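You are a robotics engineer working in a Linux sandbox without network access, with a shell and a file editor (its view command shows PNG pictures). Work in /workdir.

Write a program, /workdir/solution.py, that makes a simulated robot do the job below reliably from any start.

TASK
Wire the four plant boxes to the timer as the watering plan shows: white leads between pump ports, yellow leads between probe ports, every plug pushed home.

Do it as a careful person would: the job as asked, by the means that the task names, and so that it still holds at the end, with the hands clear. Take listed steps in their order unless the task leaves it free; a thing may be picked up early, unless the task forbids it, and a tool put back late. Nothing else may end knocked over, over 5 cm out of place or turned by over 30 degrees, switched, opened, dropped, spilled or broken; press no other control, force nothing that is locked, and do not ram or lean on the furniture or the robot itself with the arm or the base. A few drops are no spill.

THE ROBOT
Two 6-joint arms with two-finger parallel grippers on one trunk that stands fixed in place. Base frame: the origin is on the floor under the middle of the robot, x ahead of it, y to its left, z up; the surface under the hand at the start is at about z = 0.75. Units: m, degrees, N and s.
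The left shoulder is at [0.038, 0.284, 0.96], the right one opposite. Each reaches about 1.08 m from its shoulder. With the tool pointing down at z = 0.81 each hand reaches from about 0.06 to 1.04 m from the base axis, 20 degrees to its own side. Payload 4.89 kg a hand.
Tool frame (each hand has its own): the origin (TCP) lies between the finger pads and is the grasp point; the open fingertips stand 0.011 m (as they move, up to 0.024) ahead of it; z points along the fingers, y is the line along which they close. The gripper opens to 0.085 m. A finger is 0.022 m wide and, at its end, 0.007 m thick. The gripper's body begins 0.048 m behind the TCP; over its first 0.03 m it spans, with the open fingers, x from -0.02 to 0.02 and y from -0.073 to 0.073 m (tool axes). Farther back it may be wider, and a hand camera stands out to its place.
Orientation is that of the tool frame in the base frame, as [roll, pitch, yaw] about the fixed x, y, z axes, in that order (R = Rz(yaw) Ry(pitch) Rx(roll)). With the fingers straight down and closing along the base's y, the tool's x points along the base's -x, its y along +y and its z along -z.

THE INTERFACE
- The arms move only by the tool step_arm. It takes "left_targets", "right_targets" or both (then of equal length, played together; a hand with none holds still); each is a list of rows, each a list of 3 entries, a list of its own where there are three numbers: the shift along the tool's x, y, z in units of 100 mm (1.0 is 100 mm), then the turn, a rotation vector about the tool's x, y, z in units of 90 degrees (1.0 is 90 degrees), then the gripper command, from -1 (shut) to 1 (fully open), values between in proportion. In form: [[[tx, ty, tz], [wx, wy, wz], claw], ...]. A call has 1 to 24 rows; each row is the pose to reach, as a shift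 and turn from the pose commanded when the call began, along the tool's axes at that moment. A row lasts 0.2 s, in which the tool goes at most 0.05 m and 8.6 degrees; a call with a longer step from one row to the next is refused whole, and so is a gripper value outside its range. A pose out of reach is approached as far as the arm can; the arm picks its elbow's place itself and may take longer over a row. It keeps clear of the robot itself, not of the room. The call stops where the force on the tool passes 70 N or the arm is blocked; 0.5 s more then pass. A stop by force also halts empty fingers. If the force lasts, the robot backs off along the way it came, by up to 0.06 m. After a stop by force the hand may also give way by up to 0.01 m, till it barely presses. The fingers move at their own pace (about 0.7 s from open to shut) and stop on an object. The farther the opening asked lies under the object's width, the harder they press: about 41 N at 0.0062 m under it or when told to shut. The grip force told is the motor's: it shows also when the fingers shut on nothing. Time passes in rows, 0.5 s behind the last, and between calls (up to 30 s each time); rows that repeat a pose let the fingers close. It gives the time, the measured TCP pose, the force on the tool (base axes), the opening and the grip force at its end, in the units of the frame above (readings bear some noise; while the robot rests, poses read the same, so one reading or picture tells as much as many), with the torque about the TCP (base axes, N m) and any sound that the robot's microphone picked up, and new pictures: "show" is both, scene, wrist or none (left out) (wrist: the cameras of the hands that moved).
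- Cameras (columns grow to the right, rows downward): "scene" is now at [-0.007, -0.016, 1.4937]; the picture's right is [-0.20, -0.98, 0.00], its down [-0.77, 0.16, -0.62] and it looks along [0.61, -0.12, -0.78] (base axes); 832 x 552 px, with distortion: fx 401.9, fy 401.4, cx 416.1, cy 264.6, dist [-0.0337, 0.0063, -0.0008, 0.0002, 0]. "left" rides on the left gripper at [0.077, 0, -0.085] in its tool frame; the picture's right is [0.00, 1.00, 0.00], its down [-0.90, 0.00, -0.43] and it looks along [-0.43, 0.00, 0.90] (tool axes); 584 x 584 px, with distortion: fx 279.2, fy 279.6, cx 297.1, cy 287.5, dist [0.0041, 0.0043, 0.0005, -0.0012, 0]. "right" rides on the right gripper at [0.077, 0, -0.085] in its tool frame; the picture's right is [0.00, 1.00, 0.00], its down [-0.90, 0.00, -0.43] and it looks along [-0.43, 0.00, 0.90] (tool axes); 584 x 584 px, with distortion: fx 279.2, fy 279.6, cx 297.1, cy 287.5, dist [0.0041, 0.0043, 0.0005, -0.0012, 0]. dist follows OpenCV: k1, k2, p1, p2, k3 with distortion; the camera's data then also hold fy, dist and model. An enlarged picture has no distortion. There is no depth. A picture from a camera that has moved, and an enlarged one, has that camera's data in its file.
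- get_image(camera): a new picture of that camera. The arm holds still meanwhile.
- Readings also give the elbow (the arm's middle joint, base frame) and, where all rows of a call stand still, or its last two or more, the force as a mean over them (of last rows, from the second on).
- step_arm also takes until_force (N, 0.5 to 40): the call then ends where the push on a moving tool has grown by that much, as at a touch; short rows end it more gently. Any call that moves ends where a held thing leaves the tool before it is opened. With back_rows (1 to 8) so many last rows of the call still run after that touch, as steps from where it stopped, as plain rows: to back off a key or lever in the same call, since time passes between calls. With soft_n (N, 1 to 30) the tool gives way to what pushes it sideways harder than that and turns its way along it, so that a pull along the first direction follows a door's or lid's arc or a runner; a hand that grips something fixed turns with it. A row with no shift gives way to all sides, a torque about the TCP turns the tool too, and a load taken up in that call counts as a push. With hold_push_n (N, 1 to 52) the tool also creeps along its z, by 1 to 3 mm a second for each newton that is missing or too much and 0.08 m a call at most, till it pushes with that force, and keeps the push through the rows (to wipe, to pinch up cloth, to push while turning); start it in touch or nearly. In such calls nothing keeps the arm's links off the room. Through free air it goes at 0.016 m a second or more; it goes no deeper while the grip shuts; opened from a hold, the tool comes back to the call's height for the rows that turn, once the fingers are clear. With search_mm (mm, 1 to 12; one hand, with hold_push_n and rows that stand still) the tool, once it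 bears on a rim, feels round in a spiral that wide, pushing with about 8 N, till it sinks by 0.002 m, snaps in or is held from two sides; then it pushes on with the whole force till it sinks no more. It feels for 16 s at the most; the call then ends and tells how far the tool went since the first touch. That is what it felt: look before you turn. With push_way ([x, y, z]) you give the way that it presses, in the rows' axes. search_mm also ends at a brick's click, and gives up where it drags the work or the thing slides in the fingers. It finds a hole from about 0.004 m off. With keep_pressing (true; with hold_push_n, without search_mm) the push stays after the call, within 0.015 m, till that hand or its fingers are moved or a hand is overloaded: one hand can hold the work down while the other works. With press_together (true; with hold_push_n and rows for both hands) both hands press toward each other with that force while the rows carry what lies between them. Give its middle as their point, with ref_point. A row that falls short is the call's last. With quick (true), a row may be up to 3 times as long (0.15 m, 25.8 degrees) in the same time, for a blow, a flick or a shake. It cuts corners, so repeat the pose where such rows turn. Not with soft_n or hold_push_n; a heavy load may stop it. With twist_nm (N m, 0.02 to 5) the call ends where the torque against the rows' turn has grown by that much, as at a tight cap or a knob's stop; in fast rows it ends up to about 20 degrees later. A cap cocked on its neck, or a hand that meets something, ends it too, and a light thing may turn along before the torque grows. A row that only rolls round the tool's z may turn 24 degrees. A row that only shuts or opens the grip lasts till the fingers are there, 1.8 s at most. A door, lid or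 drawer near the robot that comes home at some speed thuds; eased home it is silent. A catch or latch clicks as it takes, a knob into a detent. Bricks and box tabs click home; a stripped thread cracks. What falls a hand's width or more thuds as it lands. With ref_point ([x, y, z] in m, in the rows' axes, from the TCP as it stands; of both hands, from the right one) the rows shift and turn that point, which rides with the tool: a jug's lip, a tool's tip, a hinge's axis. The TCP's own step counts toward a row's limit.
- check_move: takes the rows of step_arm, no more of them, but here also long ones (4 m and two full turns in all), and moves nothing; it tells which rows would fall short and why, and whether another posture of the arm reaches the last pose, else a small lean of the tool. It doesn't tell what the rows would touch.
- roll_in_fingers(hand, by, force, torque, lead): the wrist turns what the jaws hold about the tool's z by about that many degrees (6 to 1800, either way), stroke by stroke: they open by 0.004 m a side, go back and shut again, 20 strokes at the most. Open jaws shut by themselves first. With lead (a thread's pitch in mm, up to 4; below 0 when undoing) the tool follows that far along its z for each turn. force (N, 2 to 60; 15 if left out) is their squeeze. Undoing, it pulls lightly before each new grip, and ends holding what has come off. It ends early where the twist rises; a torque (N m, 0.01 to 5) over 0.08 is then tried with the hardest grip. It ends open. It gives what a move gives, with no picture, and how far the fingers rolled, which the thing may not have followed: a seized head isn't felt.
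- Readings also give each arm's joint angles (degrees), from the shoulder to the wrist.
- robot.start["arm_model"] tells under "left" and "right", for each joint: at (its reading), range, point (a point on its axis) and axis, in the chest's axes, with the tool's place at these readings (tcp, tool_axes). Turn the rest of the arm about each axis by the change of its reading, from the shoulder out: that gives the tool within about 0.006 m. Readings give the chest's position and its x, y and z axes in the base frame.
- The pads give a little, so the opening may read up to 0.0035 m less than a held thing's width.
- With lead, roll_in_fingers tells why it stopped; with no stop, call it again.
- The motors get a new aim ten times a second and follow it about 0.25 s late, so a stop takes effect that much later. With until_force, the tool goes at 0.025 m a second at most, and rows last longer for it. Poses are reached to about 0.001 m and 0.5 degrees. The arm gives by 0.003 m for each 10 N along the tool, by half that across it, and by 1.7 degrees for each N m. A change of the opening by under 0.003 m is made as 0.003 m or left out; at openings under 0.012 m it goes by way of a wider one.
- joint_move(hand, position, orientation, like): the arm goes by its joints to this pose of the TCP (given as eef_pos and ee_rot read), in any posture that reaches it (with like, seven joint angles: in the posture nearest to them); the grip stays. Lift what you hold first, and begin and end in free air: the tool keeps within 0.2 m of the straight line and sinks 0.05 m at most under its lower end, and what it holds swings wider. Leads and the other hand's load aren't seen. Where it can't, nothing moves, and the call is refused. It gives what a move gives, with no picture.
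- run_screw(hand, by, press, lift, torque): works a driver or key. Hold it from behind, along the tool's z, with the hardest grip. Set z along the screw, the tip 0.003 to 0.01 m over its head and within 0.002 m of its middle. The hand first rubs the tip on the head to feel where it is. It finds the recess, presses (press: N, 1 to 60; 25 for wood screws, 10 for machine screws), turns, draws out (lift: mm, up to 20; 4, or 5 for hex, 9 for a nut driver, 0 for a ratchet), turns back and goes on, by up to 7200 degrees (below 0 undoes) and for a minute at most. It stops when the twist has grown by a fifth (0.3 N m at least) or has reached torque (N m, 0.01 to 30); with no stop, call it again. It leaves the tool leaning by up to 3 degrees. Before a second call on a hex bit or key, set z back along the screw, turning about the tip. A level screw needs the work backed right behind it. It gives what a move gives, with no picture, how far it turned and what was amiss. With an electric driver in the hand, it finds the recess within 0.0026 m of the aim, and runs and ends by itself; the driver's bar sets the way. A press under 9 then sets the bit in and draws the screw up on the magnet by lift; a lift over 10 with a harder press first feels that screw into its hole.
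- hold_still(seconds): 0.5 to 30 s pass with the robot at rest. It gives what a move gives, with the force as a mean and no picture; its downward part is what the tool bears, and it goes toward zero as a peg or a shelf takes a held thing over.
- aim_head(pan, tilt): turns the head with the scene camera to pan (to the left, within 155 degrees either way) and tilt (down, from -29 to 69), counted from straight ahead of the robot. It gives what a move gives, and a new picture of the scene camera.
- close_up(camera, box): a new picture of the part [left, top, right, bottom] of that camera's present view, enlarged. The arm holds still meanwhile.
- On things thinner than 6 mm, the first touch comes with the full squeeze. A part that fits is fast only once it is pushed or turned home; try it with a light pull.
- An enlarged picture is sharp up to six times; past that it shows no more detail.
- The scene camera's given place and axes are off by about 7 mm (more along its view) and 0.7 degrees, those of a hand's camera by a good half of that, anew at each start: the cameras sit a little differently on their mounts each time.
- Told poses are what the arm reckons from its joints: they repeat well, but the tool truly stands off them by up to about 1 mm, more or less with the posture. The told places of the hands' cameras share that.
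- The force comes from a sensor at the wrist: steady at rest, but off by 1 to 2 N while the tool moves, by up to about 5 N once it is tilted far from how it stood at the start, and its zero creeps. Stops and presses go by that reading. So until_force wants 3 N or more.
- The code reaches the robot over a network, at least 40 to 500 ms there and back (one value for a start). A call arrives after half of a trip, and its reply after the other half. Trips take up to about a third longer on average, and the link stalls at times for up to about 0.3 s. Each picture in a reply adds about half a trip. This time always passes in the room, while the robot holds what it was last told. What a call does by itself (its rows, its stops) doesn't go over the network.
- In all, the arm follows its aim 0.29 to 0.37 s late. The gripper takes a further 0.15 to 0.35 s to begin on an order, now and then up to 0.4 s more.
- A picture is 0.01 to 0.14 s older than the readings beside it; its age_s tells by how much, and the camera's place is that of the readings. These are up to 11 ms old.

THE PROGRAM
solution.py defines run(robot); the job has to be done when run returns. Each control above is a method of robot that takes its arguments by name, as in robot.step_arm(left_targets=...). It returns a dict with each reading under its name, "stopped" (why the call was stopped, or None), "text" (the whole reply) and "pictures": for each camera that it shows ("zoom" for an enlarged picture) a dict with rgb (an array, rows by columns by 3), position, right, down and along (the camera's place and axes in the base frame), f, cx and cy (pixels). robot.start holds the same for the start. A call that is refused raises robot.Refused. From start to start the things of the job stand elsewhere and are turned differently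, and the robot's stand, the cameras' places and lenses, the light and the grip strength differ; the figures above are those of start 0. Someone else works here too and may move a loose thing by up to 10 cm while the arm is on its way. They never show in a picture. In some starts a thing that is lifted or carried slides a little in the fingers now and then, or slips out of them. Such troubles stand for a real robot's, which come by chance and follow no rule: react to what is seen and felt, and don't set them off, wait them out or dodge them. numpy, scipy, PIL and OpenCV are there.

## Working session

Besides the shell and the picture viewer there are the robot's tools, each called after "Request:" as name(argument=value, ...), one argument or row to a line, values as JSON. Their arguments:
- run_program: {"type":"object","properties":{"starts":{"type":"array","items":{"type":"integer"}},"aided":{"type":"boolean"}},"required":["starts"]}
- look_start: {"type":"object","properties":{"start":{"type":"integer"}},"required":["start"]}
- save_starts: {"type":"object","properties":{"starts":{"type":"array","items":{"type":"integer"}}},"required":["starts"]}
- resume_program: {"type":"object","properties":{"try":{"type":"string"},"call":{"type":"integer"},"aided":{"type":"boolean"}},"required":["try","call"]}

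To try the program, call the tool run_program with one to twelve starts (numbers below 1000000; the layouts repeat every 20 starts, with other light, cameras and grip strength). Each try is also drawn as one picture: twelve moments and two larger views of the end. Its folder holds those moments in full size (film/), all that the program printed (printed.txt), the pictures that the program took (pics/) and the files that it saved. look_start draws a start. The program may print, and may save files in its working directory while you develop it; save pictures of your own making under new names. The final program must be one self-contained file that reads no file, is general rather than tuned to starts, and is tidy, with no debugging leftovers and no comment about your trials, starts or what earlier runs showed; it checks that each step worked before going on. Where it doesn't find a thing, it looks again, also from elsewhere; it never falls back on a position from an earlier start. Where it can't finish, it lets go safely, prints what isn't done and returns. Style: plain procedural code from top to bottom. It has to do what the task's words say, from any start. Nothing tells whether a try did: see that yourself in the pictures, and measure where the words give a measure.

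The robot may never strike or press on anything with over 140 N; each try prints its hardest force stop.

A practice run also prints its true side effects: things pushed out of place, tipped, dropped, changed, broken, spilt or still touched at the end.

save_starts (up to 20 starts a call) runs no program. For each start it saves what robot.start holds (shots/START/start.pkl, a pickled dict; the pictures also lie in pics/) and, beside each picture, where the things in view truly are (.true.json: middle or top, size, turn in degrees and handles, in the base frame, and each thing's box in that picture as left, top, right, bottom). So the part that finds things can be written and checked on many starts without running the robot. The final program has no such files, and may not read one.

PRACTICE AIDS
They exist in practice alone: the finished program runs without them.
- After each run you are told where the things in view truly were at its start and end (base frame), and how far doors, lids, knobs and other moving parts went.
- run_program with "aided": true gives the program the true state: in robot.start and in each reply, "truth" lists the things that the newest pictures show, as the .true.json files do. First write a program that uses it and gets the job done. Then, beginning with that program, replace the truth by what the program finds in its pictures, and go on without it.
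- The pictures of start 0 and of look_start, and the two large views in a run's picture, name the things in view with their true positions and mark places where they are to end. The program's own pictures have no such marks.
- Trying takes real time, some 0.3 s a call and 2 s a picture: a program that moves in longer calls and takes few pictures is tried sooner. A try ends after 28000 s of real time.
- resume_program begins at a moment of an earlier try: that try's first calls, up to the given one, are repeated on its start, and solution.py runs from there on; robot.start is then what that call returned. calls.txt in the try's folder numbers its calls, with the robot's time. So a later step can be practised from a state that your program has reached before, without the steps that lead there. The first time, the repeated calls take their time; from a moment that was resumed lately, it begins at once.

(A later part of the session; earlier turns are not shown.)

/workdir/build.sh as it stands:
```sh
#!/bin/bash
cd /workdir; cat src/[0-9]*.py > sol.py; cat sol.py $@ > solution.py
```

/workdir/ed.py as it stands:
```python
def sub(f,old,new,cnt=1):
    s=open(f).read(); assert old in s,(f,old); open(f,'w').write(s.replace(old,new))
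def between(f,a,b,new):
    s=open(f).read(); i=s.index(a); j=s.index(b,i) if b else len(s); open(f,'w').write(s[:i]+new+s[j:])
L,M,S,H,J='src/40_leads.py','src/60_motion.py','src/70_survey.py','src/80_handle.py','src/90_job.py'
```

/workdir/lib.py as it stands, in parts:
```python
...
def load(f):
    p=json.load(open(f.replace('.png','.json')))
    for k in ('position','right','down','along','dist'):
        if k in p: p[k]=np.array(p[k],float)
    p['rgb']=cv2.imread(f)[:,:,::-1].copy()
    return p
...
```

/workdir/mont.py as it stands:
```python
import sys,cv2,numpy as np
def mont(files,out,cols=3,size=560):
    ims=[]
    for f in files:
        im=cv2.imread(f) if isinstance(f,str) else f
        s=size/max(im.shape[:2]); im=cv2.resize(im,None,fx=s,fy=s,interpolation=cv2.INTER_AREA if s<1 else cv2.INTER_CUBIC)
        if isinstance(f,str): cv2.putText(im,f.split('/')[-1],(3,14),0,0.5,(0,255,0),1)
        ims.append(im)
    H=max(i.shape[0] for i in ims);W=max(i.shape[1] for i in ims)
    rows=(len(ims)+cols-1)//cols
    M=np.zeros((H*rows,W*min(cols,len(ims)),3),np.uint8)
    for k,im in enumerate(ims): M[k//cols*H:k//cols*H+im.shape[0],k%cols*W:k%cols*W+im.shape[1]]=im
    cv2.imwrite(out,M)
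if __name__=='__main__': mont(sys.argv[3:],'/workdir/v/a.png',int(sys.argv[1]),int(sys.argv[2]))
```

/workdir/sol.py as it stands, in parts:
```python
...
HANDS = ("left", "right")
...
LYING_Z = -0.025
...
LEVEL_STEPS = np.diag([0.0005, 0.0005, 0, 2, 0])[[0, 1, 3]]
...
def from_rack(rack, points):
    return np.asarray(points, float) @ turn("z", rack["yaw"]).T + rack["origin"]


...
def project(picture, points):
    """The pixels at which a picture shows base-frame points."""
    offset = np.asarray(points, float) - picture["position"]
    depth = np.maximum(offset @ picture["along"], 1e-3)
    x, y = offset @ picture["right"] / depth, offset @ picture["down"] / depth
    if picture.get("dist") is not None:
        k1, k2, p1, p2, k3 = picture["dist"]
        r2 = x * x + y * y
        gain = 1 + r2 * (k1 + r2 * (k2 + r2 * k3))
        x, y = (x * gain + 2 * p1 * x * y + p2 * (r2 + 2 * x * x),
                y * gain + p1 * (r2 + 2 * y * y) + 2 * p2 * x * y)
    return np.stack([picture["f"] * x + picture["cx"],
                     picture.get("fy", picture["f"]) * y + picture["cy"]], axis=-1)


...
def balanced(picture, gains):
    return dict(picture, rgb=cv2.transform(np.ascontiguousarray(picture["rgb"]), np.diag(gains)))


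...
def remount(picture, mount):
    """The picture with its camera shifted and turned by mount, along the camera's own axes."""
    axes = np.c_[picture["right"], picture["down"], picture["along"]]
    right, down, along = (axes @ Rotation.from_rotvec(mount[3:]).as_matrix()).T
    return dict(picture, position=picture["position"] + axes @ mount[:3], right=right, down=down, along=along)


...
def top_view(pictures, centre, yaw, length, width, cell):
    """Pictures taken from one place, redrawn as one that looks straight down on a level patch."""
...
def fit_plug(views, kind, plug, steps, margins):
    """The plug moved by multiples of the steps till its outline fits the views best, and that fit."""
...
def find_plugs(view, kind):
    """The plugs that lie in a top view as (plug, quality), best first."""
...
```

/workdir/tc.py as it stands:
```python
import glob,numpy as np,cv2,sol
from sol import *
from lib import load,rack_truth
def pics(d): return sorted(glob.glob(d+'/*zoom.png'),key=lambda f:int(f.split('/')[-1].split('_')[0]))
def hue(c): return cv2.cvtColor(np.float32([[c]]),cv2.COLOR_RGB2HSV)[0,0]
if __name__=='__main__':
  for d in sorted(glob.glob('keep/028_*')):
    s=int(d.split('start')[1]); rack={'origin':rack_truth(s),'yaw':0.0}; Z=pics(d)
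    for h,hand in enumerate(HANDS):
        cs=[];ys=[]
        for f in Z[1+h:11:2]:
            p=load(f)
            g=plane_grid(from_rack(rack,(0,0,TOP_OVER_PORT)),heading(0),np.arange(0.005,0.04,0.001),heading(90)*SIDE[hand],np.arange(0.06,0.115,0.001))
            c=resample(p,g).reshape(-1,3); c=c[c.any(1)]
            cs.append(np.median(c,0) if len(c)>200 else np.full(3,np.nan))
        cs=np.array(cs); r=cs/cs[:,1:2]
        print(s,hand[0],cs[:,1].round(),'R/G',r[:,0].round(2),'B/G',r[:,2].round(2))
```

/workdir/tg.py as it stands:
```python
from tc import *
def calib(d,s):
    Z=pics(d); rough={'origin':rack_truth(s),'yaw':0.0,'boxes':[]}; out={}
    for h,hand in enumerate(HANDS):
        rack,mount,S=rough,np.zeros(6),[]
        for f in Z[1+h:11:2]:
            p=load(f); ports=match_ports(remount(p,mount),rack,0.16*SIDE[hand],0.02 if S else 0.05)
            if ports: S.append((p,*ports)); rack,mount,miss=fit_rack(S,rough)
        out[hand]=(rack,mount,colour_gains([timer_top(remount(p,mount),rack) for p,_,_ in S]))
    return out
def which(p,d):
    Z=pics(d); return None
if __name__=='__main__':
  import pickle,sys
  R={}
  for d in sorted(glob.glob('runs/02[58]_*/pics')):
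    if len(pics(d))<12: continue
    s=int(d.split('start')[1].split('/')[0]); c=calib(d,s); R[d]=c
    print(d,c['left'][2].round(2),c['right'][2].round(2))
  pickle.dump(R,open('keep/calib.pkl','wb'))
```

View /workdir/v/a.png

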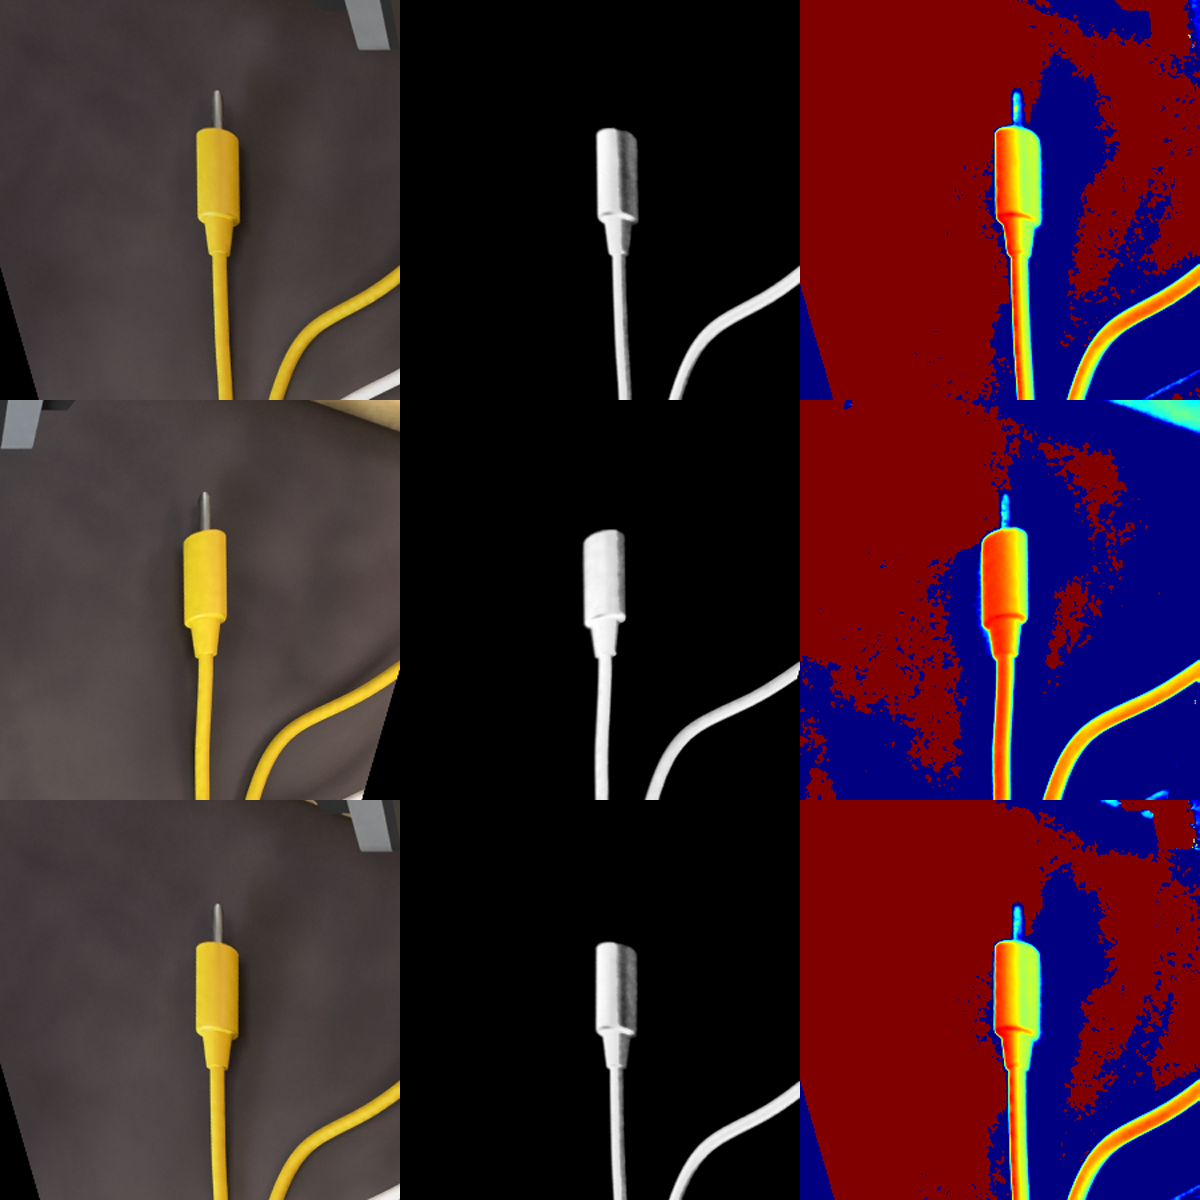

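```bash
cd /workdir && cat > _x.py <<'E'
from tg import *
import pickle,os
from mont import mont
C=pickle.load(open('keep/calib.pkl','rb'))
for d in sorted(glob.glob('runs/033_*/pics')): C[d]=calib(d,int(d.split('start')[1].split('/')[0]))
pickle.dump(C,open('keep/calib.pkl','wb'))
ims=[]
for d,c in C.items():
    Z=pics(d); R=d[:-5]; s=int(R.split('start')[1])
    if '028' in d and s in (84,87,99,100): continue
    Hs={h:np.zeros((100,150)) for h in HANDS}
    if os.path.exists(R+'/views.pkl'): L=[(Z[e['z']],e['hand']) for e in pickle.load(open(R+'/views.pkl','rb')) if e['z']<len(Z)][:60]
    else:
        L=[]
        for f in Z[11:100]:
            y=load(f)['position'][1]
            if abs(y)>0.15: L.append((f,'left' if y>0 else 'right'))
    for f,h in L:
        rgb=cv2.transform(cv2.resize(load(f)['rgb'],None,fx=0.33,fy=0.33,interpolation=cv2.INTER_AREA),np.diag(c[h][2])).astype(np.float32)
        hsv=cv2.cvtColor(rgb,cv2.COLOR_RGB2HSV); m=(rgb[...,1]-rgb[...,2])>35
        Hs[h]+=np.histogram2d(1-hsv[m][:,1],hsv[m][:,0],bins=(100,150),range=((0,1),(15,65)))[0]
    for h in HANDS:
        im=cv2.resize(cv2.applyColorMap(np.clip(np.log1p(Hs[h]/max(Hs[h].sum(),1)*2e4)*48,0,255).astype(np.uint8),cv2.COLORMAP_INFERNO),None,fx=2,fy=2)
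        for x in (35,40,45): cv2.line(im,((x-15)*6,0),((x-15)*6,200),(90,90,90) if x!=40 else (0,200,0),1)
        cv2.line(im,(0,66),(300,66),(90,90,90),1)
        cv2.putText(im,f'{s}{h[0]}',(3,190),0,0.6,(255,255,255),1); ims.append(im)
mont(ims,'v/a.png',6,300)
E
python _x.py
```

```text
(no output)
```

View /workdir/v/a.png

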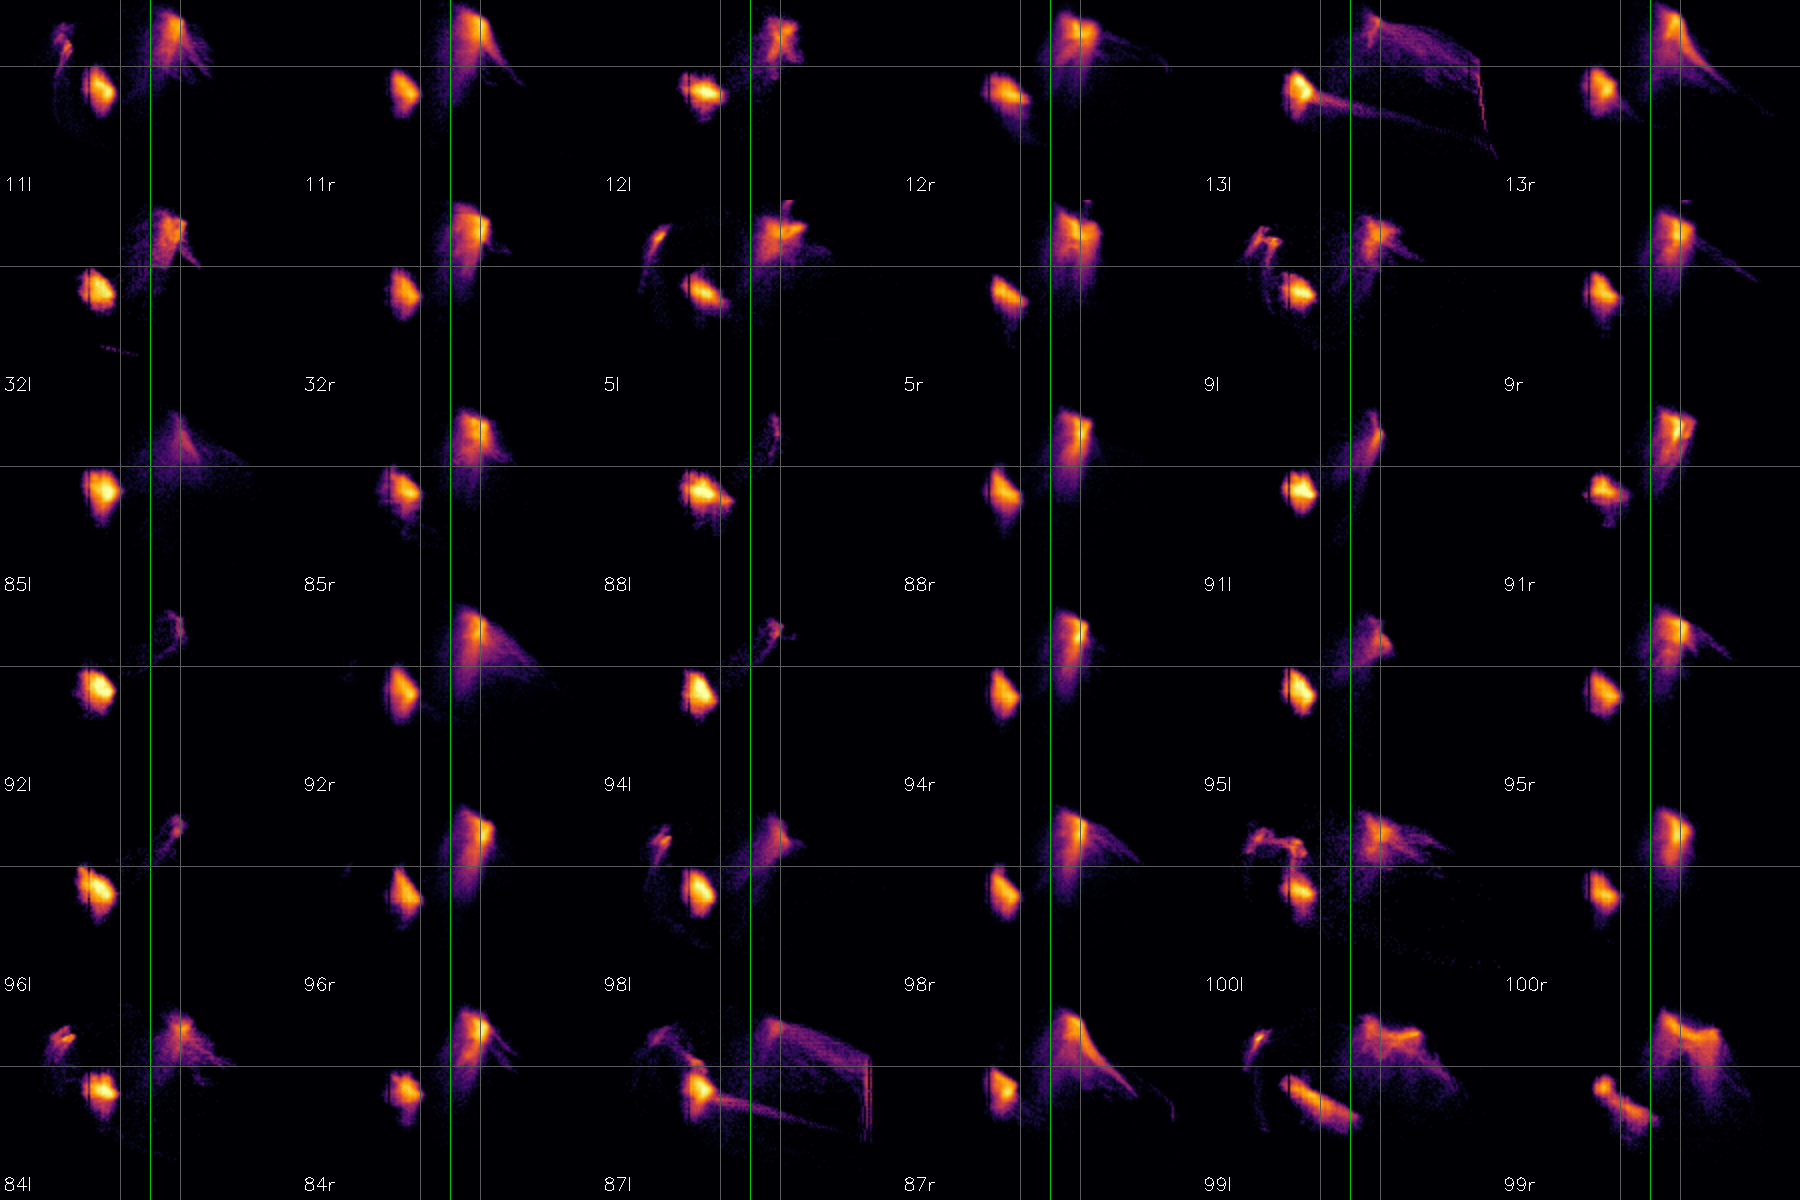

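```bash
cd /workdir && cp sol.py sol_old.py && cat > _x.py <<'E'
from ed import *
between(L,'    lemon = ','    for kind, strength','''    # The trays' wooden rims are redder than a yellow lead, or paler.
    is_yellow = np.clip((hue - 36 - 22 * np.maximum(0.67 - saturation, 0)) / 4, 0, 1)
    yellow = np.maximum(green - blue, 0) * is_yellow * (hue < 70) * np.clip((saturation - 0.15) / 0.15, 0, 1)
    maps = {"rim": ((hue > 20) & (is_yellow < 0.25) & (saturation > 0.38) & (red > 70)).astype(np.float32)}
''')
E
python _x.py; ./build.sh dev.py; cat > tr.py <<'E'
from tg import *
import pickle,os,sol,sol_old
from multiprocessing import Pool
C=pickle.load(open('keep/calib.pkl','rb'))
def one(d):
    c=C[d]; Z=pics(d); R=d[:-5]; s=int(R.split('start')[1]); side=[];ov=[];sh=[]
    if os.path.exists(R+'/views.pkl'):
      for e in pickle.load(open(R+'/views.pkl','rb')):
        if e['z']>=len(Z) or e['size']>0.13: continue
        p=remount(balanced(load(Z[e['z']]),c[e['hand']][2]),e['mount']); q=[];P=[]
        for m in (sol_old,sol):
            v=m.top_view([p],e['plug'][:3],e['plug'][3],e['size'],e['size'],e['cell'])
            f=[(a,b) for a,b in m.find_plugs(v,'probe') if np.linalg.norm(a[:2]-e['plug'][:2])<0.02]
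            q.append(f[0][1] if f else 0); P.append(m.fit_plug([v],'probe',f[0][0],LEVEL_STEPS,[0.0007])[0] if f else None)
        if max(q): side.append(q)
        if min(q): sh.append([np.linalg.norm(P[0][:2]-P[1][:2])*1000,abs(P[0][3]-P[1][3])])
    J=[load(f) for f in Z[11:130]]
    for a,b in zip(J,J[1:]):
        if np.allclose(a['position'],b['position']) and a['position'][2]>1.04 and a['cx']>b['cx']:
            y=a['position'][1]
            if abs(y)<0.1: continue
            h='left' if y>0 else 'right'; rack=c[h][0]
            ps=[remount(balanced(p,c[h][2]),c[h][1]) for p in (a,b)]; r=[]
            for m in (sol_old,sol):
                v=m.top_view(ps,from_rack(rack,(-0.17,y-rack['origin'][1],LYING_Z)),0,0.33,0.62,0.001)
                f=np.array([q for _,q in m.find_plugs(v,'probe')]); r+=[(f>0.5).sum(),(f<=0.5).sum(),f[f>0.5].sum(),v['rim'].sum()/1000]
            ov.append(r)
    ov=np.sum(ov,0) if ov else np.zeros(8); side=np.array(side or [[0,0]]); sh=np.array(sh or [[0,0]])
    return f"{R[5:]} side n={len(side)} min {side.min(0).round(2)} mean {side.mean(0).round(2)} shift {sh.max(0).round(1)} | ov good {ov[0::4]} weak {ov[1::4]} q {(ov[2::4]/np.maximum(ov[0::4],1)).round(2)} rim {ov[3::4].round()}"
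if __name__=='__main__':
    for l in Pool(4).imap(one,[d for d in C if '028_start100' not in d]): print(l,flush=True)
E
nproc; timeout 560 python tr.py
```

```text
2
025_start11 side n=33 min [0.81 0.81] mean [0.94 0.94] shift [0.2 0.5] | ov good [14. 14.] weak [0. 0.] q [0.9  0.91] rim [24. 26.]
025_start12 side n=33 min [0.88 0.87] mean [0.98 0.98] shift [0.6 0.5] | ov good [0. 0.] weak [0. 0.] q [0. 0.] rim [23. 23.]
025_start13 side n=30 min [0.74 0.83] mean [0.94 0.96] shift [0.4 0.5] | ov good [12. 12.] weak [0. 0.] q [0.92 0.92] rim [65. 65.]
025_start32 side n=30 min [0.81 0.81] mean [0.93 0.93] shift [0.3 0.5] | ov good [11. 11.] weak [0. 0.] q [0.88 0.89] rim [47. 49.]
025_start5 side n=30 min [0.85 0.85] mean [0.96 0.97] shift [0.3 0.9] | ov good [1. 1.] weak [0. 0.] q [0.9  0.91] rim [34. 35.]
025_start9 side n=27 min [0.84 0.84] mean [0.96 0.96] shift [0.2 0.5] | ov good [3. 3.] weak [0. 0.] q [0.9  0.91] rim [22. 23.]
028_start84 side n=1 min [0 0] mean [0. 0.] shift [0 0] | ov good [2. 2.] weak [0. 0.] q [0.9  0.92] rim [12. 12.]
028_start85 side n=1 min [0 0] mean [0. 0.] shift [0 0] | ov good [11. 11.] weak [0. 0.] q [0.92 0.92] rim [58. 59.]
028_start87 side n=1 min [0 0] mean [0. 0.] shift [0 0] | ov good [0. 0.] weak [0. 0.] q [0. 0.] rim [0. 0.]
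028_start88 side n=1 min [0 0] mean [0. 0.] shift [0 0] | ov good [4. 4.] weak [0. 0.] q [0.92 0.93] rim [12. 12.]
028_start91 side n=1 min [0 0] mean [0. 0.] shift [0 0] | ov good [14. 14.] weak [0. 0.] q [0.89 0.91] rim [60. 61.]
028_start92 side n=1 min [0 0] mean [0. 0.] shift [0 0] | ov good [8. 8.] weak [0. 0.] q [0.91 0.91] rim [35. 35.]
028_start94 side n=1 min [0 0] mean [0. 0.] shift [0 0] | ov good [12. 12.] weak [0. 0.] q [0.9 0.9] rim [35. 35.]
028_start95 side n=1 min [0 0] mean [0. 0.] shift [0 0] | ov good [4. 4.] weak [0. 0.] q [0.9  0.91] rim [69. 70.]
028_start96 side n=1 min [0 0] mean [0. 0.] shift [0 0] | ov good [0. 0.] weak [0. 0.] q [0. 0.] rim [11. 12.]
028_start98 side n=1 min [0 0] mean [0. 0.] shift [0 0] | ov good [24. 24.] weak [0. 0.] q [0.91 0.91] rim [79. 81.]
028_start99 side n=1 min [0 0] mean [0. 0.] shift [0 0] | ov good [11. 11.] weak [0. 0.] q [0.91 0.91] rim [21. 21.]
033_start100 side n=24 min [0.84 0.84] mean [0.96 0.96] shift [0.3 0.5] | ov good [7. 7.] weak [0. 0.] q [0.89 0.9 ] rim [22. 22.]
033_start84 side n=24 min [0.82 0.82] mean [0.96 0.96] shift [0.3 0.5] | ov good [18. 18.] weak [0. 0.] q [0.9  0.91] rim [71. 72.]
033_start87 side n=24 min [0.82 0.82] mean [0.94 0.96] shift [1.7 0.9] | ov good [15. 15.] weak [0. 0.] q [0.92 0.92] rim [61. 63.]
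033_start99 side n=28 min [0.   0.87] mean [0.8  0.96] shift [0.5 0.9] | ov good [20. 20.] weak [0. 0.] q [0.89 0.89] rim [74. 74.]
```

```bash
cd /workdir && ./build.sh && cmp sol.py solution.py && awk 'length>120' solution.py; python -m pyflakes solution.py 2>&1 | head; cp -r src src_034; sed -n '/^def lead_likeness/,/^def top_view/p' solution.py; df -h /workdir | tail -1
```

```text
python3.13: No module named pyflakes
def lead_likeness(rgb, cell):
    """How much each cell of a top view looks like white lead, yellow lead or a tray's rim."""
    hue, saturation, _ = cv2.split(cv2.cvtColor(cv2.GaussianBlur(rgb.astype(np.float32), (0, 0), 0.8),
                                                cv2.COLOR_RGB2HSV))
    red, green, blue = cv2.split(rgb.astype(np.float32))
    window = np.ones((int(0.03 / cell) | 1,) * 2, np.uint8)
    ground = cv2.morphologyEx(np.where(rgb.any(axis=2), green, 255), cv2.MORPH_OPEN, window)
    white = np.maximum(green - ground, 0) * np.clip((0.38 - saturation) / 0.12, 0, 1)
    # The trays' wooden rims are redder than a yellow lead, or paler.
    is_yellow = np.clip((hue - 36 - 22 * np.maximum(0.67 - saturation, 0)) / 4, 0, 1)
    yellow = np.maximum(green - blue, 0) * is_yellow * (hue < 70) * np.clip((saturation - 0.15) / 0.15, 0, 1)
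    maps = {"rim": ((hue > 20) & (is_yellow < 0.25) & (saturation > 0.38) & (red > 70)).astype(np.float32)}
    for kind, strength in (("pump", white), ("probe", yellow)):
        strong = strength[strength >= 0.6 * np.percentile(strength, 99.7)]
        maps[kind] = np.minimum(strength / max(np.median(strong), 55.0), 1.1).astype(np.float32)
    return maps


def top_view(pictures, centre, yaw, length, width, cell):
/dev/vda        252G  4.2G   77G   6% /
```

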